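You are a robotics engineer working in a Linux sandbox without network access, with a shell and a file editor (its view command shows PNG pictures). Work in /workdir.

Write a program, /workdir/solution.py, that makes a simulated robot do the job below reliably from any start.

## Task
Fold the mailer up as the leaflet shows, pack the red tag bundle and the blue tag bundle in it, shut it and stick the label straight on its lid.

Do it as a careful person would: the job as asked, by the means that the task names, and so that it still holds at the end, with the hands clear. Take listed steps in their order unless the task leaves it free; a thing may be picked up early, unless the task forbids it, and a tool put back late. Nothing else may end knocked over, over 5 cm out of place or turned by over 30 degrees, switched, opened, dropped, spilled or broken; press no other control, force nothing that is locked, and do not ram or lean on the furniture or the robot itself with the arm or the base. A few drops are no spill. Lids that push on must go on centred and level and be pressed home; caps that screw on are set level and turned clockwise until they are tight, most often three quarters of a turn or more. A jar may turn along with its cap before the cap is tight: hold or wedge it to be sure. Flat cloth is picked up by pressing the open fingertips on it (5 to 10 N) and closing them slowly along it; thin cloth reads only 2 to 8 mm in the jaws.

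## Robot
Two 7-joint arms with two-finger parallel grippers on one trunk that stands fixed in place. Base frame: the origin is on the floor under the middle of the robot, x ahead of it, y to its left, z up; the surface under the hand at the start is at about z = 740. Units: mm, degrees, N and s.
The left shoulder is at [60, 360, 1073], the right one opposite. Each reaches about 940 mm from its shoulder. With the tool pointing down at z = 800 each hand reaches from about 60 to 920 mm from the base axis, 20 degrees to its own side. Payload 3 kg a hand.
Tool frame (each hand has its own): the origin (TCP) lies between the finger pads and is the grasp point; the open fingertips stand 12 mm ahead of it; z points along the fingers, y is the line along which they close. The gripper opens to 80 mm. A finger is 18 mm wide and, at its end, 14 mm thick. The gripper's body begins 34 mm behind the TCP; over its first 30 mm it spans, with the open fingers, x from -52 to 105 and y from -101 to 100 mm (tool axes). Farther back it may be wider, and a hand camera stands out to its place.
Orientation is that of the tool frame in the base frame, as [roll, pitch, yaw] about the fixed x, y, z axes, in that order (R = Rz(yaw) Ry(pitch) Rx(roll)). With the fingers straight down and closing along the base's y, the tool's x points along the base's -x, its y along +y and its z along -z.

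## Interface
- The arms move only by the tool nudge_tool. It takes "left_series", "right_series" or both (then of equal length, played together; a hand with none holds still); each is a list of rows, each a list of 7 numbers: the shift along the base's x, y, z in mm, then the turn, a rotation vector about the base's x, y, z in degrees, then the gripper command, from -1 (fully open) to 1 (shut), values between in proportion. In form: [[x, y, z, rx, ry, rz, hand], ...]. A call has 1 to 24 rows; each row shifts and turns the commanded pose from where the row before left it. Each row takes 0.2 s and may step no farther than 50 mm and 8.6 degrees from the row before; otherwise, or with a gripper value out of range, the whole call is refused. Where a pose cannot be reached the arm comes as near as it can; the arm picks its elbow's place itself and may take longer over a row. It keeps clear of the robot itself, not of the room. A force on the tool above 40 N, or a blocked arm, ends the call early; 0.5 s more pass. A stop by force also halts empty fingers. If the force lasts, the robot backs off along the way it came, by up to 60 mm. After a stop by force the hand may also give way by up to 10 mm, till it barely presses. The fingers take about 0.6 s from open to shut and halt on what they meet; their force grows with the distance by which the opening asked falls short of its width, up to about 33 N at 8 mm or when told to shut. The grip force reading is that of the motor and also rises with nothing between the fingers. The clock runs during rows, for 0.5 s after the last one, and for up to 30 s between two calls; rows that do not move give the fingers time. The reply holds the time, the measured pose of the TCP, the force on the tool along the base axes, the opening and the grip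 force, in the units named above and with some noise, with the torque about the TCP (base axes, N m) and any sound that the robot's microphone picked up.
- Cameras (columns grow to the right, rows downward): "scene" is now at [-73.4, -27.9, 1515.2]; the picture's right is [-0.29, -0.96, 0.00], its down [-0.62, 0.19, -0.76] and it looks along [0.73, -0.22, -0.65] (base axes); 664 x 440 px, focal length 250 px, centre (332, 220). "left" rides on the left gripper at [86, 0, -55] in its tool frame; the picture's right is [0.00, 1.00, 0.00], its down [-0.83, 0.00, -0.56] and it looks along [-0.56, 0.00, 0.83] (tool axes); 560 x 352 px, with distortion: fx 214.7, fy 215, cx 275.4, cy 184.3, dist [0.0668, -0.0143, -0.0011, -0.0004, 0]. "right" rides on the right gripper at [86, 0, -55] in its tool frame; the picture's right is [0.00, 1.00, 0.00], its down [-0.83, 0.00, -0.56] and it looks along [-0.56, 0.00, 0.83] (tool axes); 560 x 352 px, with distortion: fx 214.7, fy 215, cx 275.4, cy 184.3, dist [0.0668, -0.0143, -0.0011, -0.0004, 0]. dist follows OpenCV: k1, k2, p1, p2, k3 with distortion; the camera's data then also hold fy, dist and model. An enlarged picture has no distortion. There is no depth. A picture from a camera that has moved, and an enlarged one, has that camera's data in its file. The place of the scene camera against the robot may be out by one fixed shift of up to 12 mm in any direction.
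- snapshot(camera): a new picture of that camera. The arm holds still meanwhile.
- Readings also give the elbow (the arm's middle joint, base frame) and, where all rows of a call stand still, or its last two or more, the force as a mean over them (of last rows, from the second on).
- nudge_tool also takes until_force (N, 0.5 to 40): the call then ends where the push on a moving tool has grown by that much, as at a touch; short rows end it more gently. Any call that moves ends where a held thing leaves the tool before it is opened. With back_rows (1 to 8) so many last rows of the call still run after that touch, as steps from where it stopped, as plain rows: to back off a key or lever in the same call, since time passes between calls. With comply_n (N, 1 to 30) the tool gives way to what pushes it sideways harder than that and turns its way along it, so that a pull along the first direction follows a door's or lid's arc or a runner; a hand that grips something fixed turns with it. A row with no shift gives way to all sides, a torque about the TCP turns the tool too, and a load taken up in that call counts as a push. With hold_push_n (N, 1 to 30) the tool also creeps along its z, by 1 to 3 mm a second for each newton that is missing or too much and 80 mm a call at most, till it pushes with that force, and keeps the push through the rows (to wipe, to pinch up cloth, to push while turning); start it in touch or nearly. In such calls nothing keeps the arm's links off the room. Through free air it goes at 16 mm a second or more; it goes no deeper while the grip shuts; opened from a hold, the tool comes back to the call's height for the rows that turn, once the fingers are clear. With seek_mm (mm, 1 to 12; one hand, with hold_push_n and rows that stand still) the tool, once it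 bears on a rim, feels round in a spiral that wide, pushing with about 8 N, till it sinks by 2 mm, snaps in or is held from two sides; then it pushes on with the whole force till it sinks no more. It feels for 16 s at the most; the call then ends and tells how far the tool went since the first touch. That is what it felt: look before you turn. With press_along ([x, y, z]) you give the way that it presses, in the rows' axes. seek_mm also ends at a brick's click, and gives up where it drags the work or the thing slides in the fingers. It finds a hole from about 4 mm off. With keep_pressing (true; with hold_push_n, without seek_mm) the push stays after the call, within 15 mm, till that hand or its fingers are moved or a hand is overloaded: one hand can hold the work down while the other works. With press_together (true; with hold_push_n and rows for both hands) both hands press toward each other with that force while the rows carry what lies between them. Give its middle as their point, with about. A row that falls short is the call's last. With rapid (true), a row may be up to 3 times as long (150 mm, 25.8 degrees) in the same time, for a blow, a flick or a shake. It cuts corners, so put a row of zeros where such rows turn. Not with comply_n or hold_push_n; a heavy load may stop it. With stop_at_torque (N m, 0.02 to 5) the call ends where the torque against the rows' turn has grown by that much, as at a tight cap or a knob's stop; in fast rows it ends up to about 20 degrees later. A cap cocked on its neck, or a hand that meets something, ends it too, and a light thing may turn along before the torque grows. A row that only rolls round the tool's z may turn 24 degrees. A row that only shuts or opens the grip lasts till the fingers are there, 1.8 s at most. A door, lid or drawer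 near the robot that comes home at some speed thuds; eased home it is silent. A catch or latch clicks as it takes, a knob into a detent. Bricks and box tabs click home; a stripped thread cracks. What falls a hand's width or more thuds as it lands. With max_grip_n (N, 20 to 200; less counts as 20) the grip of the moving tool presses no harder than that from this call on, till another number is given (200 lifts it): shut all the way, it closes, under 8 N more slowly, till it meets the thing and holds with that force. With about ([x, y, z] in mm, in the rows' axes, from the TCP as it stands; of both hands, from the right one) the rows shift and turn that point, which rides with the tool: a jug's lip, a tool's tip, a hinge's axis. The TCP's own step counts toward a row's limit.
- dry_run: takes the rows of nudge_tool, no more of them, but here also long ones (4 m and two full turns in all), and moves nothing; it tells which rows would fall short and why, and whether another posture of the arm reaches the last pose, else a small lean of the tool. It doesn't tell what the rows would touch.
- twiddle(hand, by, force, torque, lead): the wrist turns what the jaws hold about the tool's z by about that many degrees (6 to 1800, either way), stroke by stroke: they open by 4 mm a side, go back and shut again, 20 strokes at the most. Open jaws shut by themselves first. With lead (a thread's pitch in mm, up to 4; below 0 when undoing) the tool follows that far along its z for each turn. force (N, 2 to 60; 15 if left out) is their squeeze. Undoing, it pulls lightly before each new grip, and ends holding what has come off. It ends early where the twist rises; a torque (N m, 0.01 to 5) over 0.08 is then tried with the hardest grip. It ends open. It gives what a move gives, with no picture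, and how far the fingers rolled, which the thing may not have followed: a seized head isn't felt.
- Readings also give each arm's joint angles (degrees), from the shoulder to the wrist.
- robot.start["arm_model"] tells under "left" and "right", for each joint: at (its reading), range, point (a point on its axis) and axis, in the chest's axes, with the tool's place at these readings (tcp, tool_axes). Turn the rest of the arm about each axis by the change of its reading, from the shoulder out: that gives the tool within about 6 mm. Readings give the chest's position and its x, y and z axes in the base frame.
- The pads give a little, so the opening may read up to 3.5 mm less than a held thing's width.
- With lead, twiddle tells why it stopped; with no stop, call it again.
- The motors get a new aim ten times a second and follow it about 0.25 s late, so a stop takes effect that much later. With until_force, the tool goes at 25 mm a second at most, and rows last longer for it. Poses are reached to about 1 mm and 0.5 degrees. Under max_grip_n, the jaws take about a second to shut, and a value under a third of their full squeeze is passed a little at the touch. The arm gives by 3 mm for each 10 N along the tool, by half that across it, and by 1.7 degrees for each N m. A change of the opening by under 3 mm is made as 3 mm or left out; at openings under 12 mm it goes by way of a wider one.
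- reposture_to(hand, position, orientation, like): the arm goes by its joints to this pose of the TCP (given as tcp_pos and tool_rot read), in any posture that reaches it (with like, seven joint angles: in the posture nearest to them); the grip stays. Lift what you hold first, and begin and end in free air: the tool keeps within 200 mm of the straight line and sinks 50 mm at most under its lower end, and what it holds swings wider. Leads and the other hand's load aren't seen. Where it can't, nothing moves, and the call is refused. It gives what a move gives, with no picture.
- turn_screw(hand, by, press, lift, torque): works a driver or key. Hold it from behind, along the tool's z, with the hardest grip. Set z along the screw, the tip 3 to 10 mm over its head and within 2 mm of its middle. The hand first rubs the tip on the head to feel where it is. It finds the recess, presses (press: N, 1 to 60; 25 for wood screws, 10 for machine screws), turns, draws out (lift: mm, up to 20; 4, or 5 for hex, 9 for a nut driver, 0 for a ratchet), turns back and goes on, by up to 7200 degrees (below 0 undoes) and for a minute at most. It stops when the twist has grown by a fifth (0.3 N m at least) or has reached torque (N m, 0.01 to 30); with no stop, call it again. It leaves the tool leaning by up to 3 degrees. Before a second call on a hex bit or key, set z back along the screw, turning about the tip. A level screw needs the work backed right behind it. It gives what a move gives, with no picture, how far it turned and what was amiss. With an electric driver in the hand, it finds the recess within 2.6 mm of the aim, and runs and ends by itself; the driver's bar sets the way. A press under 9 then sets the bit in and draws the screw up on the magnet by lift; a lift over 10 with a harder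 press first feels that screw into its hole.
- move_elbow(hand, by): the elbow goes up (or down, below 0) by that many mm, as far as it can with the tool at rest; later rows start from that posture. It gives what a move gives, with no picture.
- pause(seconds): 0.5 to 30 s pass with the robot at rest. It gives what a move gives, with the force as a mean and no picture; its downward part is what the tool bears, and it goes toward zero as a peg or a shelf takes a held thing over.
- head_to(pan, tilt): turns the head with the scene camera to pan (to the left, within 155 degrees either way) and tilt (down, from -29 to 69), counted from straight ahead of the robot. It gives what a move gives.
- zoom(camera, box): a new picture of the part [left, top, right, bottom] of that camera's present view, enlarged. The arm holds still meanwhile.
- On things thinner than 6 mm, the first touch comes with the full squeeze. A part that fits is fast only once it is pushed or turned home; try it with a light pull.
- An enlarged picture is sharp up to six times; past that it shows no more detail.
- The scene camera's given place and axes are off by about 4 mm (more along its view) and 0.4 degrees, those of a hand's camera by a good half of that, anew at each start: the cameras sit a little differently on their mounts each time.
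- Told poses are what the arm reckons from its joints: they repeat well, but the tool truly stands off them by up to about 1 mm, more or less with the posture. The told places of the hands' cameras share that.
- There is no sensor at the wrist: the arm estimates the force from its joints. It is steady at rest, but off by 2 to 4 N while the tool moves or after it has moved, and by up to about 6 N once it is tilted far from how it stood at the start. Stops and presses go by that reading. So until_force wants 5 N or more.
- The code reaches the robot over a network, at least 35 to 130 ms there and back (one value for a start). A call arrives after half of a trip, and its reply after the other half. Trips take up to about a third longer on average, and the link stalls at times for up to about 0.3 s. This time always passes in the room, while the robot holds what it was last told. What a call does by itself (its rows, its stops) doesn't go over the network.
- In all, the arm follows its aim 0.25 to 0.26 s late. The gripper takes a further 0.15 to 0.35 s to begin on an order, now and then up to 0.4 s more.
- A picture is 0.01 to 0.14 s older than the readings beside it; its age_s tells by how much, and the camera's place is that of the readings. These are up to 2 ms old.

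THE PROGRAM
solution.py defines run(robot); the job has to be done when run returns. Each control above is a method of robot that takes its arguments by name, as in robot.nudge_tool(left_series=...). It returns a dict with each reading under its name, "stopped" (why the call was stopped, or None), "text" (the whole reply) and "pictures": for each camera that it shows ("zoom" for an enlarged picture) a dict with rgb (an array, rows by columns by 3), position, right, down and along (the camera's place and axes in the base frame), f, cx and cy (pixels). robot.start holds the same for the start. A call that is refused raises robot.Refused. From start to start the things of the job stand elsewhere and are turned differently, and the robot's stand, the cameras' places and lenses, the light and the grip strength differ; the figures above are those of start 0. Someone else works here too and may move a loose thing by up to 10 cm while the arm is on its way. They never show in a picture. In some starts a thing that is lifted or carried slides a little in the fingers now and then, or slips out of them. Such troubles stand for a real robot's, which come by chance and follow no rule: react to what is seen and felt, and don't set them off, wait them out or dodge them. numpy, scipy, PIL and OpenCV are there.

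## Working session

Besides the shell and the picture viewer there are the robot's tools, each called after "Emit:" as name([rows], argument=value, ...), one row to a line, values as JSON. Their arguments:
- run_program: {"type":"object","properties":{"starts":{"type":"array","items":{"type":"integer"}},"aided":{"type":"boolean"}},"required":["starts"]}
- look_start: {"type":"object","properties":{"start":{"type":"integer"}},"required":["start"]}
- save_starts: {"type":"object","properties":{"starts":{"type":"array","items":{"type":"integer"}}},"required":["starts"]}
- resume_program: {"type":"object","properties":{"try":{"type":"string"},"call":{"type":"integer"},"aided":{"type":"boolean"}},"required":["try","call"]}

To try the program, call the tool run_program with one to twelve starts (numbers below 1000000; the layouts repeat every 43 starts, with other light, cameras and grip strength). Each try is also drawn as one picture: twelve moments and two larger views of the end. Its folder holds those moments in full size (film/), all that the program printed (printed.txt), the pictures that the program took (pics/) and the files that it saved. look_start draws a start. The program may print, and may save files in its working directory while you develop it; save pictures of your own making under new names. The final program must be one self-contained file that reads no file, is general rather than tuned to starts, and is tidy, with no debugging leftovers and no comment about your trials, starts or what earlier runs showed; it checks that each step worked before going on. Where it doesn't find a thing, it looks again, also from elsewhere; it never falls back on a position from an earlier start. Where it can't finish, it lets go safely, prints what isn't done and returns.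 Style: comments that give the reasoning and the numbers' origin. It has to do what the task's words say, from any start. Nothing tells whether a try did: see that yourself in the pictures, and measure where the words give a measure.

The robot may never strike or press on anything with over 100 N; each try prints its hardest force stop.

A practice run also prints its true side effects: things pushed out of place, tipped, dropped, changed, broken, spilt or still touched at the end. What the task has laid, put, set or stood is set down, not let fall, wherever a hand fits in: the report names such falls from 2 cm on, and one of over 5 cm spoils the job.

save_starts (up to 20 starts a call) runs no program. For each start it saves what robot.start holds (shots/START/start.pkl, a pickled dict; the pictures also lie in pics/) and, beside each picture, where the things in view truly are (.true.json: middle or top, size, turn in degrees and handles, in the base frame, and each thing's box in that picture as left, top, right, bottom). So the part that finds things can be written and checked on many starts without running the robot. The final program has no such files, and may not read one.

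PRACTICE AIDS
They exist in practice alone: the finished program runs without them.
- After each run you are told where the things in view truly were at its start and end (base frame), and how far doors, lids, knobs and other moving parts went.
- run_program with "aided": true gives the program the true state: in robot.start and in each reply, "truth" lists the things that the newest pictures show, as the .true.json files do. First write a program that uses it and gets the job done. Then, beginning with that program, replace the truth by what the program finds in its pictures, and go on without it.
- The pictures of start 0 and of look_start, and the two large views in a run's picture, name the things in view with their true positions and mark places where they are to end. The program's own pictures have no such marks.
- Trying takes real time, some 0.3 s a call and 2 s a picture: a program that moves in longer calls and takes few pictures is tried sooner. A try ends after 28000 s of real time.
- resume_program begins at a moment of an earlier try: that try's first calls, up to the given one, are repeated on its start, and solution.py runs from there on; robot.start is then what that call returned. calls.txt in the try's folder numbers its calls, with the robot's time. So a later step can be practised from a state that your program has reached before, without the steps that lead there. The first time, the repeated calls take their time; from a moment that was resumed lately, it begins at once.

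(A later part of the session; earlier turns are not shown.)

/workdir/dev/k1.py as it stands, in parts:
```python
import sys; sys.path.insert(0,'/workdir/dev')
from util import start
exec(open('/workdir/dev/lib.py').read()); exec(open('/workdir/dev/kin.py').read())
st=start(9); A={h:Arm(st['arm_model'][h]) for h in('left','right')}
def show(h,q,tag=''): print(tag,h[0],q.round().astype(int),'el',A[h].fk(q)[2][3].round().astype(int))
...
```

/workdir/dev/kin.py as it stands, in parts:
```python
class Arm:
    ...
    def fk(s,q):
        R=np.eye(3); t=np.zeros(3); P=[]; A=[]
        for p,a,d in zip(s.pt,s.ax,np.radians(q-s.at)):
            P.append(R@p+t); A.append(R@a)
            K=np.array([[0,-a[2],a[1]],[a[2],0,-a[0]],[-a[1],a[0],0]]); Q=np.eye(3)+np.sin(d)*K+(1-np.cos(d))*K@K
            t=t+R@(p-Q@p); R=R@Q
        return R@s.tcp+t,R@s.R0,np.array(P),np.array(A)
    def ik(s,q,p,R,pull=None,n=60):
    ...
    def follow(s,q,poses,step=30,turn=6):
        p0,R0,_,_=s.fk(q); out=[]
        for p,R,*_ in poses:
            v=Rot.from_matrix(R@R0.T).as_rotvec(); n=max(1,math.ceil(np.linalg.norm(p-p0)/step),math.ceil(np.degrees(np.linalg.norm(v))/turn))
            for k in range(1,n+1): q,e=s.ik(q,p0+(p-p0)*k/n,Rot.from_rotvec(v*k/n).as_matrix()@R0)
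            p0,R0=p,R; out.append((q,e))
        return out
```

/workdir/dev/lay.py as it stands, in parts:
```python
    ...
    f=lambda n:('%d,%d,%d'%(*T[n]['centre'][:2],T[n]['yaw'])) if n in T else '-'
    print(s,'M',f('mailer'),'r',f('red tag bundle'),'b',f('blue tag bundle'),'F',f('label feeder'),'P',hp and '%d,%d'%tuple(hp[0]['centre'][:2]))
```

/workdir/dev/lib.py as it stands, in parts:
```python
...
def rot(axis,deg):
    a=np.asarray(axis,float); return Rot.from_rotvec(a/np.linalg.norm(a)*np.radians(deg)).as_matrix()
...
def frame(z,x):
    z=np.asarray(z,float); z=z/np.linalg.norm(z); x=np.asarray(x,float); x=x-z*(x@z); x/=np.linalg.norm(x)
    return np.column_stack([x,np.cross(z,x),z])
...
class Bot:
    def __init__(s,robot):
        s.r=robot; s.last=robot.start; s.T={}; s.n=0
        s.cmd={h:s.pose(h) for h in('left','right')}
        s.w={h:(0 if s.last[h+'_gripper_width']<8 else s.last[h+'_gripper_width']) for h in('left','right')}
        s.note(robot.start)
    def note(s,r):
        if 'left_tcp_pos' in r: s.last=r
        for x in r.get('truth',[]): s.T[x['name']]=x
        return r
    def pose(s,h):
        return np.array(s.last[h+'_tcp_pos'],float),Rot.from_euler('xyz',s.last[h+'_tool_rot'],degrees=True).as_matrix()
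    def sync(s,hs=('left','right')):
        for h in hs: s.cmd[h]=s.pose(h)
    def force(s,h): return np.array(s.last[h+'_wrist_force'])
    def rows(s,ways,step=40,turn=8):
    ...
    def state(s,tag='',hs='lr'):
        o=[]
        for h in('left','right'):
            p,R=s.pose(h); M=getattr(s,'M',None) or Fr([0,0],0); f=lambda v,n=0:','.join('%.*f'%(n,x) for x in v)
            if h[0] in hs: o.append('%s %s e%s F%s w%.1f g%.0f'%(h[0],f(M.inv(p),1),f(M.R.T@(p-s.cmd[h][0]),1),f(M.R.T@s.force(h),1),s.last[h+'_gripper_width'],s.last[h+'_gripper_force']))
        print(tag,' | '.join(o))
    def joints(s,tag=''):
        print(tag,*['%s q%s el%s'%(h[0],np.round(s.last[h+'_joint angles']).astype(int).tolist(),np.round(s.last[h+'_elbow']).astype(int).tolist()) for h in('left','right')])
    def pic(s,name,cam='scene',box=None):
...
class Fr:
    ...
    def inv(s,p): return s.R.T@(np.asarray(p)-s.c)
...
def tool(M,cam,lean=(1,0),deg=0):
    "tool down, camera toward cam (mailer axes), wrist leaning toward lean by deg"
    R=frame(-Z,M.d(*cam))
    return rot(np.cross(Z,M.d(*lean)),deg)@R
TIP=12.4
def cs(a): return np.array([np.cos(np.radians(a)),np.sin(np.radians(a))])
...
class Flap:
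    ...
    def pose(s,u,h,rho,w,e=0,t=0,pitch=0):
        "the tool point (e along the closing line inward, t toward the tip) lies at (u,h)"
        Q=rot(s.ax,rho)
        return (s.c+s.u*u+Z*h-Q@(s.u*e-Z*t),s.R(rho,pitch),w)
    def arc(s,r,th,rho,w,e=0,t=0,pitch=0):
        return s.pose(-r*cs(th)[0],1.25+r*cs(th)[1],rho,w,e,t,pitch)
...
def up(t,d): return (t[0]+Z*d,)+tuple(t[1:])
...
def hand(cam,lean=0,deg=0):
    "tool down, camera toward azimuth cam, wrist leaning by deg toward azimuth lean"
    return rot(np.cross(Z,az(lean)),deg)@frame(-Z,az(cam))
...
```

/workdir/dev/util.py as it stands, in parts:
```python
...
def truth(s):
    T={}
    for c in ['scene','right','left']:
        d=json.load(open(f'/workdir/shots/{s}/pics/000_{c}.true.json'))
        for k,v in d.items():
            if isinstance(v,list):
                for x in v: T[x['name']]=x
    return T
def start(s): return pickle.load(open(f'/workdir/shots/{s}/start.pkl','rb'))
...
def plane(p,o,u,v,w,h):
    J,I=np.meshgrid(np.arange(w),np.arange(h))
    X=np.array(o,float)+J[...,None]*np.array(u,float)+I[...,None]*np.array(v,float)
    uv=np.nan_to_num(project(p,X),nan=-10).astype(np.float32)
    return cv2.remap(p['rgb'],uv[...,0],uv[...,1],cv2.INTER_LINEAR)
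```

View /workdir/runs/055_start9/film.png

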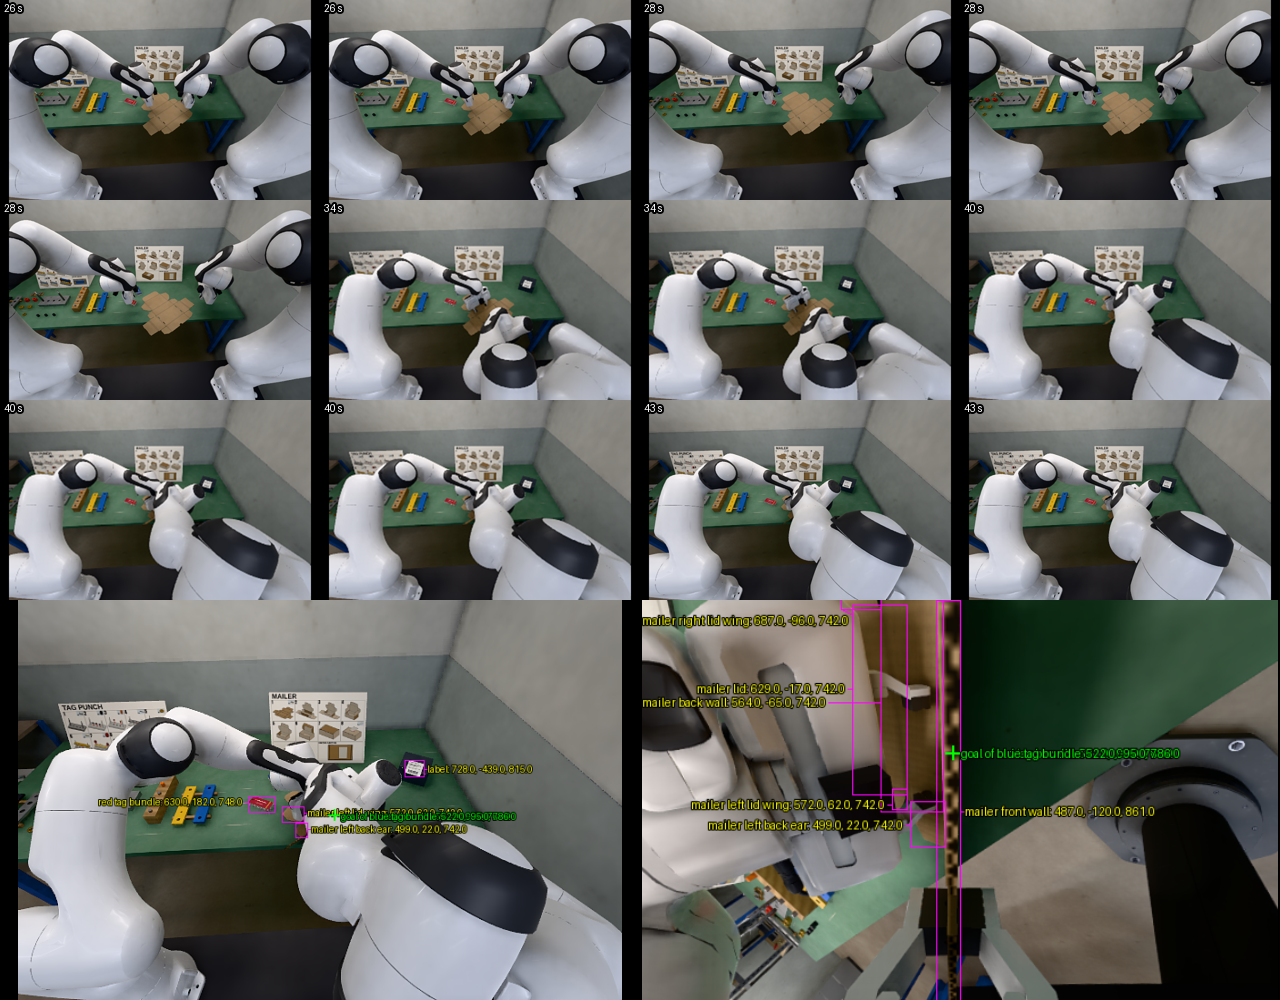

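```bash
cd /workdir; cat > dev/fake.py <<'E'
"""Kinematic stand-in for the robot and clearance models, for offline design."""
import sys; sys.path.insert(0,'/workdir/dev')
from util import start
import numpy as np, math
from scipy.spatial.transform import Rotation as Rot
exec(open('/workdir/dev/kin.py').read())
ST=start(9); ARM={h:Arm(ST['arm_model'][h]) for h in('left','right')}
def spheres(h,q,w):
    p,R,P,A=ARM[h].fk(q); x,y,z=R.T; out=[]
    def seg(a,b,r,name):
        n=max(2,int(np.linalg.norm(b-a)/22)+1)
        out.extend((*(a+(b-a)*t),r,name) for t in np.linspace(0,1,n))
    seg(P[1]-[0,0,333],P[1],75,0); seg(P[1],P[2],68,1); seg(P[3]-A[3]*55,P[3]+A[3]*55,60,2); seg(P[4]-A[4]*384,P[4],62,3)
    seg(P[4]-A[5]*50,P[4]+A[5]*50,52,4); seg(p-z*245,p-z*135,52,5)
    seg(p-z*68-y*72,p-z*68+y*72,38,6); seg(p-z*66-x*25,p-z*66+x*88,27,7)
    for s in(1,-1): seg(p+z*3+s*y*(w/2+7),p-z*30+s*y*(w/2+12),11,8)
    return np.array(out)
PART='base upper elbow fore wrist flange hand cam finger'.split()
def gap(ql,wl,qr,wr):
    a,b=spheres('left',ql,wl),spheres('right',qr,wr)
    d=np.linalg.norm(a[:,None,:3]-b[None,:,:3],axis=2)-a[:,3,None]-b[None,:,3]; i,j=np.unravel_index(d.argmin(),d.shape)
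    return d.min(),PART[int(a[i,4])]+'/'+PART[int(b[j,4])]
def margin(h,q):
    lim=ARM[h].lim; m=np.minimum(q-lim[:,0],lim[:,1]-q); m=np.r_[m,abs(q[5])+5]; return m.min(),m.argmin()+1
class Refused(Exception): pass
class Fake:
    Refused=Refused
    def __init__(s,q=None):
        s.q={h:np.array(q[h] if q else ST[h+'_joint angles'],float) for h in ARM}; s.w={h:80. for h in ARM}; s.reset()
        s.start=dict(s.reply(),arm_model=ST['arm_model'],pictures={})
    def reset(s): s.log=dict(gap=(999,''),left=(999,0),right=(999,0),err=0,low=999)
    def watch(s):
        L=s.log; L['gap']=min(L['gap'],gap(s.q['left'],s.w['left'],s.q['right'],s.w['right']))
        for h in ARM:
            L[h]=min(L[h],margin(h,s.q[h])); c=spheres(h,s.q[h],s.w[h]); c=c[(c[:,4]>0)&(c[:,4]<6)]; L['low']=min(L['low'],(c[:,2]-c[:,3]).min()-740)
    def report(s,tag):
        L=s.log; print('%-10s gap %4.0f %-13s L %3.0f@%d R %3.0f@%d low %3.0f err %.0f'%(tag,*L['gap'],*L['left'],*L['right'],L['low'],L['err']),*[str(s.q[h].round().astype(int).tolist()).replace(' ','') for h in ARM]); s.reset()
    def reply(s):
        r=dict(stopped=None,text='',truth=[])
        for h in ARM:
            p,R,P,_=ARM[h].fk(s.q[h]); r.update({h+'_tcp_pos':p,h+'_tool_rot':Rot.from_matrix(R).as_euler('xyz',degrees=True),h+'_wrist_force':np.zeros(3),h+'_torque':np.zeros(3),h+'_gripper_width':max(s.w[h],2.8),h+'_gripper_force':0,h+'_joint angles':s.q[h].copy(),h+'_elbow':P[3]})
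        return r
    def nudge_tool(s,left_series=None,right_series=None,**kw):
        rows={h:v for h,v in(('left',left_series),('right',right_series)) if v}; cur={h:ARM[h].fk(s.q[h])[:2] for h in rows}
        for k in range(len(next(iter(rows.values())))):
            for h,v in rows.items():
                r=np.array(v[k]); cur[h]=(cur[h][0]+r[:3],Rot.from_rotvec(np.radians(r[3:6])).as_matrix()@cur[h][1]); s.w[h]=40*(1-r[6])
                if abs(r[:6]).max()>0: s.q[h],e=ARM[h].ik(s.q[h],*cur[h]); s.log['err']=max(s.log['err'],e)
            s.watch()
        return s.reply()
    def reposture_to(s,hand,position,orientation,like=None):
        q0=s.q[hand]; like=np.array(like if like is not None else q0,float)
        q,e=ARM[hand].ik(like,np.array(position),Rot.from_euler('xyz',orientation,degrees=True).as_matrix(),pull=like,n=150); s.log['err']=max(s.log['err'],e)
        for t in np.linspace(0,1,8): s.q[hand]=q0+(q-q0)*t; s.watch()
        return s.reply()
    def pause(s,**k): return s.reply()
    def head_to(s,**k): return s.reply()
E
cat > dev/k2.py <<'E'
exec(open('/workdir/dev/lib.py').read()); exec(open('/workdir/dev/fake.py').read())
def path(G,XA,rho,pit,cam):
    F=Flap(G(XA,54,0),G.d(0,1),G.d(cam,0)); w=40
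    def fp(th,beta=0): return Flap(G(XA,54-108*cs(beta)[0],108*cs(beta)[1]),G.d(0,1),G.d(cam,0)).arc(46,th,th-90,0,pitch=pit)
    hook=lambda th:F.arc(165,th,rho,w,-w/2,TIP-16,pitch=pit)
    return [up(hook(0),100),hook(0),hook(30),hook(66),fp(68,68),fp(68,0),fp(100),fp(126),fp(75)]
rng=np.random.default_rng(0); a=ARM['right']
for xe in(285,385,485):
  for yaw,yc in((-30,40),(-45,40)):
    for rho,pit,cam in((-25,0,1),(-25,18,1),(-25,0,-1),(-25,-18,-1)):
        XA=-40; G=Fr([0,yc],yaw); G=Fr([xe-35-G(XA,-111,0)[0],yc],yaw); P=path(G,XA,rho,pit,cam); best=[]
        for k in range(8):
            q,e=a.ik([rng.uniform(-20,100),rng.uniform(0,70),rng.uniform(-60,60),130,rng.uniform(-90,30),40,rng.uniform(-170,80)],*P[0][:2],n=80)
            if e>.5: continue
            o=a.follow(q,P[1:]); m=min(margin('right',x)[0] if e<1 else -1 for x,e in o); el=max(a.fk(x)[2][3][1] for x,e in o)
            best.append((round(min(m,30)-max(0,el+100)/10),round(m),round(el),q.round().astype(int).tolist(),o[-2][0].round().astype(int).tolist()))
        print(xe,yaw,rho,pit,cam,str(max(best) if best else None).replace(' ',''))
E
time python3 dev/k2.py
```

```text
285 -30 -25 0 1 (7,7,-220,[-5,13,51,150,-128,4,21],[19,45,42,114,-28,72,-70])
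285 -30 -25 18 1 (3,3,-202,[-26,28,74,168,6,-14,-119],[31,38,24,116,1,66,-90])
285 -30 -25 0 -1 (14,17,-74,[144,21,-68,153,119,12,-5],[109,52,-51,113,37,77,63])
285 -30 -25 -18 -1 (11,11,-159,[40,4,23,155,104,16,-13],[54,35,0,115,16,68,79])
285 -45 -25 0 1 (17,17,-247,[1,12,49,150,-111,11,21],[11,51,48,110,-29,74,-58])
285 -45 -25 18 1 (0,0,-130,[64,7,2,149,125,10,-196],[70,38,-20,113,35,71,-102])
285 -45 -25 0 -1 (-1,-1,-95,[19,24,58,155,69,-33,44],[89,43,-34,110,29,74,81])
285 -45 -25 -18 -1 (20,20,-101,[106,9,-38,150,121,14,-8],[85,43,-35,112,45,77,72])
385 -30 -25 0 1 (5,5,-215,[8,19,27,139,-121,-4,3],[21,49,35,101,-29,78,-79])
385 -30 -25 18 1 (8,8,-198,[-29,30,68,156,11,-2,-133],[30,45,18,100,-2,76,-95])
385 -30 -25 0 -1 (2,2,-111,[9,15,41,158,17,-15,60],[71,44,-21,102,9,73,75])
385 -30 -25 -18 -1 (30,32,-96,[76,11,-27,147,87,27,-5],[75,50,-33,98,32,83,62])
385 -45 -25 0 1 (18,18,-244,[-8,22,46,142,-104,11,0],[11,57,45,94,-32,83,-66])
385 -45 -25 18 1 (7,7,-251,[-11,26,49,154,-20,-13,-88],[12,52,36,98,-10,74,-77])
385 -45 -25 0 -1 (-1,-1,-98,[60,20,-13,127,-162,-9,-103],[69,75,-73,35,-119,-33,-102])
385 -45 -25 -18 -1 (27,27,-103,[83,14,-29,143,101,20,1],[71,50,-32,95,39,84,71])
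485 -30 -25 0 1 (11,11,-192,[5,22,26,144,-34,-6,-88],[27,55,24,82,-26,85,-90])
485 -30 -25 18 1 (8,8,-166,[-6,24,44,138,45,15,-163],[39,55,3,76,4,88,-105])
485 -30 -25 0 -1 (18,20,-74,[79,22,-32,135,89,15,-4],[77,62,-42,82,25,85,60])
485 -30 -25 -18 -1 (30,38,-105,[63,20,-25,134,76,35,-1],[63,61,-32,75,30,93,61])
485 -45 -25 0 1 (24,24,-229,[-20,36,52,132,-93,18,-25],[13,68,46,71,-39,95,-73])
485 -45 -25 18 1 (10,10,-158,[21,21,23,134,72,12,-167],[42,58,-6,72,19,89,-99])
485 -45 -25 0 -1 (10,10,-118,[37,21,10,142,26,-8,64],[56,59,-19,73,13,88,80])
485 -45 -25 -18 -1 (30,35,-111,[76,23,-33,132,88,29,7],[60,64,-34,70,40,96,71])
real	0m19.383s
user	0m19.549s
sys	0m0.032s
```

```bash
cd /workdir; cat > dev/k2.py <<'E'
exec(open('/workdir/dev/lib.py').read()); exec(open('/workdir/dev/fake.py').read())
def path(G,XA,rho,pit,cam):
    F=Flap(G(XA,54,0),G.d(0,1),G.d(cam,0)); w=40
    def fp(th,beta=0,G=G): return Flap(G(XA,54-108*cs(beta)[0],108*cs(beta)[1]),G.d(0,1),G.d(cam,0)).arc(46,th,th-90,0,pitch=pit)
    hook=lambda th:F.arc(165,th,rho,w,-w/2,TIP-16,pitch=pit)
    H=Fr([560,-20],-25)
    return [up(hook(0),100),hook(0),hook(30),hook(60),fp(62,62),fp(70,70),fp(68,0),fp(100),fp(126),fp(75),fp(75,0,H)]
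rng=np.random.default_rng(0); a=ARM['right']; l=ARM['left']
for yaw,yc in((-90,95),(-65,95)):
  for rho,pit,cam in((-30,0,1),(-30,-15,1),(-30,15,1),(-30,0,-1)):
    for xh in(250,380):
        XA=-24; G=Fr([0,yc],yaw); G=Fr([xh-G(XA,-111,0)[0],yc],yaw); P=path(G,XA,rho,pit,cam); best=[]
        ql,e=l.ik(np.array([0,30,-10,120,0,70,0.]),G(XA,80,17),tool(G,(0,1),(0,1),27),pull=np.array([0,30,-10,120,0,70,0.]),n=100)
        for k in range(8):
            q,e=a.ik([rng.uniform(-20,80),rng.uniform(20,70),rng.uniform(0,80),130,rng.uniform(-100,0),40,rng.uniform(-170,80)],*P[0][:2],n=80)
            if e>.5: continue
            o=a.follow(q,P[1:]); m=min(margin('right',x)[0] if e<1 else -1 for x,e in o); g=min(gap(ql,80,x,20) for x,e in o[:5])
            best.append((round(min(m,30)+min(0,g[0]-30)),round(m),round(g[0]),g[1],q.round().astype(int).tolist(),o[-3][0].round().astype(int).tolist(),o[-1][0].round().astype(int).tolist()))
        print(yaw,rho,pit,cam,xh,str(max(best) if best else None).replace(' ',''))
print(ql)
E
time python3 dev/k2.py
```

```text
-90 -30 0 1 250 (-54,25,-48,'fore/hand',[19,29,53,132,-79,51,41],[-3,69,61,106,-34,63,-18],[-25,44,47,129,-70,20,-78])
-90 -30 0 1 380 (-59,20,-49,'fore/hand',[31,27,27,123,-74,38,27],[9,66,47,81,-19,74,-36],[-18,40,40,131,-61,15,-83])
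-90 -30 -15 1 250 (-45,28,-43,'fore/hand',[22,38,57,122,-70,72,35],[6,71,61,94,-36,81,-17],[-17,40,43,129,-98,24,-46])
-90 -30 -15 1 380 (-52,22,-44,'fore/hand',[18,40,49,114,-73,67,23],[15,77,55,64,-35,96,-31],[-16,39,41,129,-97,23,-46])
-90 -30 15 1 250 (-54,25,-49,'fore/hand',[15,26,51,136,-99,36,55],[-12,72,63,116,-38,46,-17],[-37,58,58,126,-54,33,-99])
-90 -30 15 1 380 (-55,24,-49,'fore/hand',[9,33,45,126,-102,31,41],[-8,75,61,93,-31,61,-30],[-38,60,60,126,-57,34,-98])
-90 -30 0 -1 250 (-79,-1,-48,'fore/hand',[44,20,26,133,-69,39,-143],[6,57,50,107,-16,57,-209],[-42,66,65,128,-90,42,-209])
-90 -30 0 -1 380 (-80,-1,-49,'fore/hand',[51,24,6,124,-65,30,-157],[2,75,59,80,-33,78,-209],[-42,66,65,128,-90,42,-209])
-65 -30 0 1 250 (-12,27,-8,'wrist/hand',[-2,29,65,143,-99,40,30],[3,68,60,100,-37,77,-36],[-27,46,49,129,-72,22,-77])
-65 -30 0 1 380 (-34,25,-28,'wrist/hand',[-9,38,60,132,-102,38,14],[9,74,57,74,-38,91,-48],[-30,50,53,129,-76,25,-75])
-65 -30 -15 1 250 (-25,26,-21,'wrist/hand',[11,27,60,138,-83,55,24],[15,66,55,92,-38,89,-37],[-14,38,39,129,-96,21,-46])
-65 -30 -15 1 380 (-48,20,-38,'wrist/hand',[16,27,41,129,-84,44,11],[24,70,43,65,-35,98,-54],[-4,34,29,129,-93,15,-45])
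-65 -30 15 1 250 (-8,17,5,'wrist/hand',[-9,33,65,143,-121,28,40],[-5,69,61,108,-32,63,-39],[-37,58,58,126,-54,33,-100])
-65 -30 15 1 380 (-34,12,-16,'wrist/hand',[-5,35,48,129,-117,14,26],[3,70,54,83,-25,77,-53],[-37,58,58,126,-54,32,-100])
-65 -30 0 -1 250 (-33,6,-8,'wrist/hand',[134,32,-51,147,55,-3,100],[88,50,-38,99,44,81,93],[66,32,-28,129,72,21,1])
-65 -30 0 -1 380 (-51,7,-28,'wrist/hand',[106,34,-40,133,72,-2,68],[71,63,-38,73,42,93,91],[68,33,-30,129,73,22,0])
[ -23.3   50.2   42.1  111.8  -18.9   51.6 -126.8]
real	0m8.919s
user	0m8.935s
sys	0m0.087s
```

```bash
cd /workdir; cat > dev/k3.py <<'E'
exec(open('/workdir/dev/lib.py').read()); exec(open('/workdir/dev/fake.py').read())
G=Fr([496,-113],-54); XA=-24
def fp(th,beta=0): return Flap(G(XA,54-108*cs(beta)[0],108*cs(beta)[1]),G.d(0,1),G.d(1,0)).arc(46,th,th-90,0)
F=Flap(G(XA,54,0),G.d(0,1),G.d(1,0)); hook=lambda th:F.arc(165,th,-35,40,-20,TIP-16)
ql=np.array([1,56,38,97,-9,47,-109.]); ql,_=ARM['left'].ik(ql,G(-22.6,81,17.5),tool(G,(0,1),(0,1),27))
o=ARM['right'].follow(np.array([122,64,-57,155,154,48,-188.]),[hook(0),hook(55),fp(56,56),fp(61,61),fp(64,64)])
for q,e in o: print(q,gap(ql,80,q,5))
E
python3 dev/k3.py
```

```text
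[ 119.7   64.3  -59.1  152.3  150.4   47.6 -186.3] (np.float64(97.39956872107939), 'cam/hand')
[ 125.7   52.8  -81.1  148.9  119.6   39.9 -172.6] (np.float64(37.58203783840706), 'wrist/hand')
[ 125.    53.3  -78.9  149.7  121.6   40.3 -173.8] (np.float64(45.04893143863305), 'wrist/hand')
[ 123.    51.2  -79.6  146.9  109.8   39.5 -166.3] (np.float64(27.8562329645695), 'wrist/hand')
[ 121.8   50.6  -79.9  145.2  103.    40.1 -161.5] (np.float64(17.961878693146815), 'wrist/hand')
```

```bash
cd /workdir; cat > dev/k2.py <<'E'
exec(open('/workdir/dev/lib.py').read()); exec(open('/workdir/dev/fake.py').read())
import time
rng=np.random.default_rng(int(sys.argv[1])); a=ARM['right']; l=ARM['left']
OUT=np.array([(72,267),(-72,267),(-125,192),(-211,55),(-211,-55),(-135,-94)])
def ev(v,verbose=False):
    yaw,XA,rho,pit,cam,xb,lean=v[:7]; qr0=v[7:14]; ql0=v[14:21]; sc=[]
    yc=min(110,305-max(Fr([0,0],yaw)(*p,0)[1] for p in OUT))
    for xh in(250,380):
        G=Fr([xh-Fr([0,0],yaw)(XA,-111,0)[0],yc],yaw)
        F=Flap(G(XA,54,0),G.d(0,1),G.d(cam,0)); w=40
        def fp(th,beta=0,G=G): return Flap(G(XA,54-108*cs(beta)[0],108*cs(beta)[1]),G.d(0,1),G.d(cam,0)).arc(46,th,th-90,0,pitch=pit)
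        hook=lambda th:F.arc(165,th,rho,w,-w/2,TIP-16,pitch=pit)
        P=[hook(0),hook(26),hook(52),fp(65,0),fp(95),fp(126),fp(75),fp(75,0,Fr([560,-20],-20))]
        ql,e=l.ik(ql0,G(xb,80,17),tool(G,(0,1),(0,1),lean),pull=ql0,n=40)
        q,e2=a.ik(qr0,*P[0][:2],pull=qr0,n=40)
        if max(e,e2)>3: return -99-max(e,e2)
        o=a.follow(q,P,step=60,turn=15); ms=[margin('right',x)[0]-e for x,e in o]; g=min(gap(ql,80,x,20) for x,e in o[1:3])
        sc.append(min(min(ms),margin('left',ql)[0],g[0]-15))
        if verbose: print(xh,round(yc),np.round(ms),round(g[0]),g[1],*[str(x.round().astype(int).tolist()).replace(' ','') for x in(ql,q,o[5][0],o[-1][0])])
    return min(sc)
best=None; t0=time.time()
lo=np.array([-90,-60,-32,-25,-1,-40,20]); hi=np.array([-20,60,-25,25,1,40,35])
for rep in range(3):
    cam=[1,-1,1][rep]; pool=[]; t0=time.time()
    while time.time()-t0<70:
        if time.time()-t0<15 or len(pool)<3:
            v=np.r_[rng.uniform(lo,hi),rng.uniform(-20,90),rng.uniform(10,60),rng.uniform(-40,70),135,rng.uniform(-100,100),40,rng.uniform(-100,60),rng.uniform(-20,30),50,rng.uniform(-70,30),110,rng.uniform(0,50),60,-130]
        else:
            v=pool[rng.integers(3)][1]+rng.normal(size=21)*np.r_[8,12,2,5,0,10,3,[10]*14]*rng.uniform(.3,1); v[:7]=np.clip(v[:7],lo,hi)
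        v[4]=cam; pool.append((ev(v),v)); pool.sort(key=lambda t:-t[0]); pool=pool[:3]
    print(round(pool[0][0]),pool[0][1][:7]); ev(pool[0][1],True)
E
(python3 dev/k2.py 1 > /tmp/o1 & python3 dev/k2.py 2 > /tmp/o2; wait); cat /tmp/o1 /tmp/o2
```

```text
32 [-45.9 -54.8 -30.9 -24.5   1.   33.4  35. ]
250 67 [34. 32. 37. 36. 51. 38. 40. 32.] 53 fore/hand [18,31,8,129,44,43,-150] [19,41,48,140,-107,62,27] [24,61,51,95,-47,95,-48] [-8,34,38,132,-111,27,-30]
380 67 [43. 42. 48. 46. 48. 32. 50. 34.] 54 fore/hand [15,44,5,104,34,55,-142] [7,46,46,131,-115,56,15] [24,67,47,75,-53,102,-62] [-12,35,41,132,-112,29,-31]
24 [-46.9  22.  -28.3 -25.   -1.  -40.   35. ]
250 70 [25. 24. 24. 27. 34. 46. 28. 59.] 39 wrist/hand [60,26,-32,147,69,51,-171] [81,25,-20,148,139,35,-32] [70,37,-22,116,43,72,72] [48,40,-27,111,55,58,0]
380 70 [38. 36. 35. 38. 52. 48. 38. 59.] 41 wrist/hand [51,38,-33,125,61,62,-165] [67,32,-22,136,117,37,-21] [61,51,-28,92,41,86,70] [49,40,-28,111,56,59,0]
33 [-45.1 -60.  -29.  -25.    1.   28.   34.5]
250 65 [35. 33. 37. 36. 51. 38. 40. 33.] 49 fore/hand [14,31,12,130,42,41,-148] [19,41,49,139,-106,61,25] [24,61,51,95,-48,96,-49] [-8,34,38,133,-112,28,-29]
380 65 [44. 42. 48. 46. 49. 33. 50. 33.] 50 fore/hand [11,43,9,105,31,53,-140] [9,44,44,130,-112,54,12] [26,66,45,76,-52,101,-63] [-8,34,39,133,-112,28,-29]
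33 [-45.4 -59.8 -27.8 -25.    1.   40.   35. ]
250 66 [35. 33. 38. 36. 52. 37. 40. 33.] 57 fore/hand [40,33,-14,126,56,51,-156] [18,42,50,139,-105,62,23] [24,62,51,94,-48,96,-48] [-9,34,40,133,-112,28,-29]
380 66 [45. 43. 49. 46. 50. 33. 50. 33.] 52 elbow/flange [35,47,-19,100,51,65,-150] [10,44,44,129,-110,53,11] [26,66,45,75,-52,101,-63] [-8,34,38,133,-112,28,-29]
23 [-44.   15.1 -31.1 -24.6  -1.  -36.5  35. ]
250 63 [23. 23. 24. 27. 34. 45. 26. 59.] 39 wrist/hand [72,29,-41,147,75,56,-171] [70,24,-12,149,141,35,-41] [64,36,-16,117,38,70,74] [41,37,-19,113,51,54,2]
380 63 [38. 35. 33. 35. 51. 48. 34. 59.] 40 wrist/hand [56,39,-37,125,65,64,-164] [57,30,-13,136,118,35,-29] [57,49,-22,93,35,84,71] [42,37,-20,113,51,54,2]
32 [-90.   44.2 -27.3   4.    1.  -34.8  35. ]
250 94 [36. 32. 32. 35. 36. 36. 32. 34.] 63 wrist/hand [-21,47,45,122,-21,59,-140] [19,37,42,138,-104,43,59] [-15,63,61,120,-33,55,-22] [-31,54,52,120,-56,29,-104]
380 94 [43. 39. 37. 39. 45. 32. 32. 36.] 53 wrist/hand [-10,57,36,92,-18,74,-148] [11,42,38,127,-105,38,44] [-9,67,57,97,-28,69,-33] [-33,55,54,119,-59,31,-103]
```

```bash
cd /workdir; cat > dev/card.py <<'E'
"""Card model (mailer axes, table at z=0) and its clearance from a hand."""
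def RT(axis,p,deg):
    T=np.eye(4); T[:3,:3]=rot(axis,deg); T[:3,3]=np.array(p)-T[:3,:3]@np.array(p,float); return T
def rect(x0,x1,y0,y1): return [(x0,y0),(x1,y0),(x1,y1),(x0,y1)]
EAR=[(85,57.5),(131.5,57.5),(135.5,61),(135.5,94),(111,108),(85,109.5)]
WING=[(77,114),(88,116),(100,125),(110,138),(125.5,158),(125.5,192),(78,209)]
_c={}
def fill(poly,step=3):
    k=tuple(map(tuple,poly))
    if k not in _c:
        P=np.array(poly,np.float32); lo,hi=P.min(0),P.max(0)
        g=[(x,y) for x in np.arange(lo[0],hi[0],step) for y in np.arange(lo[1],hi[1],step) if cv2.pointPolygonTest(P,(float(x),float(y)),False)>0]
        for a,b in zip(P,np.roll(P,1,0)): g+=[tuple(a+(b-a)*t) for t in np.linspace(0,1,int(np.linalg.norm(b-a)/1.5)+2)]
        _c[k]=np.c_[g,np.full(len(g),1.25),np.ones(len(g))]
    return _c[k]
def card(T0=np.eye(4),**a):
    g=lambda k:a.get(k,0); h=1.25; out={}
    def add(n,poly,T): out[n]=(fill(poly)@T.T)[:,:3]
    add('base',rect(-88,88,-54,54),T0)
    F=T0@RT(-X,(0,-54,h),g('F')); B=T0@RT(X,(0,54,h),g('B')); L=B@RT(X,(0,111,h),g('L')); K=L@RT(X,(0,215.6,h),g('T'))
    add('F',rect(-85,85,-111,-54),F); add('B',rect(-85,85,54,111),B); add('L',rect(-77.5,77.5,111,215.6),L)
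    add('T',[(-72.5,215.6),(72.5,215.6),(72.5,252),(58,267),(-58,267),(-72.5,252)],K)
    for s,n in((1,'r'),(-1,'l')):
        m=lambda P,sy=1:[(s*x,sy*y) for x,y in P]; H=lambda x,k:RT(-s*Y,(s*x,0,h),g(k+n))
        add('fe'+n,m(EAR,-1),F@H(85,'fe')); add('be'+n,m(EAR),B@H(85,'be')); add('w'+n,m(WING),L@H(77,'w'))
        O=T0@H(88.3,'o'); P=O@H(145.3,'t'); I=P@H(152,'i')
        add('o'+n,m(rect(88.3,145.3,-55.7,55.7)),O); add('t'+n,m(rect(145.3,152,-52,52)),P); add('i'+n,m(rect(152,209,-52,52)),I)
    return out
def boxd(Q,lo,hi):
    d=np.maximum(np.array(lo)-Q,Q-np.array(hi)); return np.linalg.norm(np.maximum(d,0),axis=1)+np.minimum(d.max(1),0)
BOX=dict(body=((-31,-102,-110),(31,102,-34)),box=((-52,-25,-88),(-30,25,-45)),cam=((31,-18,-85),(110,18,-50)),wrist=((-50,-50,-260),(50,50,-110)))
def clear(pose,C,M=None,lim=8):
    "the parts of the hand within lim of a panel or of the table"
    p,R,w=pose[:3]
    if M is not None: p,R=M.inv(p),M.R.T@R
    out=[]
    for n,P in C.items():
        Q=(P-p)@R
        for k,(lo,hi) in BOX.items(): out.append((boxd(Q,lo,hi).min()-1.25,k+'/'+n))
        for s in(1,-1):
            U=Q.copy(); U[:,1]=s*U[:,1]-w/2; th=14+12*(12.4-np.clip(U[:,2],-34,12.4))/46.4
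            d=np.c_[abs(U[:,0])-9,np.maximum(-U[:,1],U[:,1]-th),np.maximum(U[:,2]-12.4,-34-U[:,2])]
            out.append(((np.linalg.norm(np.maximum(d,0),axis=1)+np.minimum(d.max(1),0)).min()-1.25,'f%+d/'%s+n))
    for k,(lo,hi) in dict(BOX,f=((-9,-w/2-14,-34),(9,w/2+14,12.4))).items():
        out.append((p[2]+np.minimum(R[2]*lo,R[2]*hi).sum(),k+'/table'))
    return ' '.join('%s=%.0f'%(n,d) for d,n in sorted(out) if d<lim)
E
cat > dev/k4.py <<'E'
for f in('lib','card'): exec(open(f'/workdir/dev/{f}.py').read())
G=Fr([0,0],0)
def ear(G,s,back,wall,th,r,h,w,e=0,t=0,yaw=None,pitch=0,cam=1):
    "the tool point (e along the closing line toward the ear's outer side, t toward the tip) lies r from the hinge and h up it"
    k=1 if back else -1
    v=G.d(0,k*cs(wall)[0],cs(wall)[1]); n=G.d(0,-k*cs(wall)[1],cs(wall)[0]); x=G.d(s,0)
    along=lambda a:x*cs(a)[0]+n*cs(a)[1]
    yaw=th if yaw is None else yaw
    R=frame(-v*cs(pitch)[0]-along(yaw)*cs(pitch)[1],cam*along(yaw))
    c=G(85*s,54*k,1.25)+v*h+along(th)*r
    return c-along(yaw-90)*e-R[:,2]*t,R,w
B=83
for th in(-15,0,15,30,45,60,75,90,110,130,145):
    pit=np.interp(th,[0,45,90,130],[33,30,24,28]); yaw=np.clip(th,0,90); r=np.interp(th,[0,90,145],[33,33,42]); h=np.interp(th,[0,90],[26,28])
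    P=ear(G,1,True,B,th,r,h,80,e=38.75+np.interp(th,[90,145],[0,-9]),t=8,yaw=yaw,pitch=pit)
    print(th,G.inv(P[0]),clear(P,card(F=73,B=B,ber=max(th,0),fer=0),G))
for th in(0,30,60,90,120,150):
    P=ear(G,1,False,80,th,24,42,3,cam=-1); print(th,G.inv(P[0]),clear(P,card(F=80,B=B,ber=75,fer=th),G,15))
E
python3 dev/k4.py
```

```text
-15 [121.2  28.   37.4] body/wr=3 box/wr=4
0 [122.4  19.5  38.4] f-1/ber=-0 body/wr=4
15 [110.9  11.3  39.9] f-1/ber=-0 body/wr=4
30 [97.8  6.4 40.9] f-1/ber=0 body/wr=6
45 [83.8  5.  41.5] f-1/ber=-0 body/F=8
60 [69.8  7.4 41.6] f-1/ber=-0 cam/fer=6
75 [57.  13.3 41.4] f-1/ber=-0 cam/F=6 cam/fer=7
90 [46.2 22.3 40.7] f-1/ber=-0 box/L=6 cam/F=7
110 [37.1 21.  40.8] f-1/ber=0 cam/F=5
130 [27.4 24.5 40.2] f-1/ber=-1 cam/F=0
145 [20.8 30.6 39.4] cam/F=-3 f-1/ber=-1 box/L=2
0 [109.  -61.3  42.6] f-1/fer=0 f+1/fer=0 f+1/F=14 f-1/F=14
30 [105.8 -49.5  44.7] f-1/fer=0 f+1/fer=0 f+1/F=14 f-1/F=14
60 [ 97.  -40.8  46.2] f+1/fer=0 f-1/fer=0 f+1/F=14 f-1/F=14
90 [ 85.  -37.7  46.8] f+1/fer=0 f-1/fer=0 f+1/F=14 f-1/F=14
120 [ 73.  -40.8  46.2] f+1/fer=0 f-1/fer=0 f+1/F=0 f-1/F=12
150 [ 64.2 -49.5  44.7] f+1/F=-10 f+1/fer=0 f-1/fer=0 f-1/F=8
```

```bash
cd /workdir; python3 - <<'E'
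import sys; sys.path.insert(0,'dev')
from util import *
import pickle
for s in (9,13,22,34):
    T=truth(s)
    print(s,{k:(v['centre'],v.get('size')) for k,v in T.items() if not k.startswith('mailer ')})
print(truth(9)['label'],truth(9)['red tag bundle'])
ims=[]
for s in (0,2,4,9,13,22,26,30,33,34,38,42):
    p=start(s)['pictures']['scene']
    im=plane(p,[1000,800,740],[0,-3.5,0],[-3.5,0,0],420,230)
    for x in range(200,1001,100): cv2.line(im,(0,int((1000-x)/3.5)),(8,int((1000-x)/3.5)),(255,255,0))
    for y in (0,300,500): cv2.line(im,(int((800-y)/3.5),220),(int((800-y)/3.5),230),(255,255,0))
    cv2.putText(im,str(s),(10,15),0,.5,(255,0,0),2); ims.append(im)
Image.fromarray(np.vstack([np.hstack(ims[3*i:3*i+3]) for i in range(4)])).save('t.png')
E
```

```text
9 {'mailer': ([561.0, -145.0, 741.0], [176.0, 108.0, 3.0]), 'red tag bundle': ([630.0, 182.0, 748.0], [92.0, 39.0, 17.0]), 'blue tag bundle': ([755.0, 134.0, 748.0], [92.0, 39.0, 17.0]), 'label': ([728.0, -439.0, 815.0], [60.0, 85.0, 0.0]), 'label feeder': ([764.0, -458.0, 777.0], [120.0, 118.0, 75.0])}
13 {'mailer': ([601.0, -265.0, 741.0], [176.0, 108.0, 3.0]), 'red tag bundle': ([561.0, 92.0, 748.0], [92.0, 39.0, 17.0]), 'blue tag bundle': ([674.0, 244.0, 748.0], [92.0, 39.0, 17.0]), 'label': ([753.0, -452.0, 815.0], [60.0, 85.0, 0.0]), 'head plate': ([690.0, 347.0, 758.0], [194.0, 40.0, 12.0])}
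22 {'mailer': ([395.0, -186.0, 741.0], [176.0, 108.0, 3.0]), 'red tag bundle': ([385.0, 119.0, 748.0], [92.0, 39.0, 17.0]), 'blue tag bundle': ([538.0, 240.0, 748.0], [92.0, 39.0, 17.0]), 'label': ([590.0, -419.0, 815.0], [60.0, 85.0, 0.0]), 'label feeder': ([629.0, -430.0, 777.0], [120.0, 118.0, 75.0])}
34 {'mailer': ([488.0, -69.0, 741.0], [176.0, 108.0, 3.0]), 'red tag bundle': ([451.0, 339.0, 748.0], [92.0, 39.0, 17.0]), 'blue tag bundle': ([739.0, 232.0, 748.0], [92.0, 39.0, 17.0]), 'label': ([650.0, -268.0, 815.0], [60.0, 85.0, 0.0]), 'label feeder': ([690.0, -263.0, 777.0], [120.0, 118.0, 75.0]), 'head plate': ([540.0, 497.0, 758.0], [194.0, 40.0, 12.0])}
{'name': 'label', 'centre': [728.0, -439.0, 815.0], 'size': [60.0, 85.0, 0.0], 'yaw': -119.0, 'tilt': 0, 'foot_top_z': [814.0, 816.0]} {'name': 'red tag bundle', 'centre': [630.0, 182.0, 748.0], 'size': [92.0, 39.0, 17.0], 'yaw': -117.0, 'tilt': 0, 'foot_top_z': [740.0, 757.0], 'box': [292, 91, 351, 140]}
```

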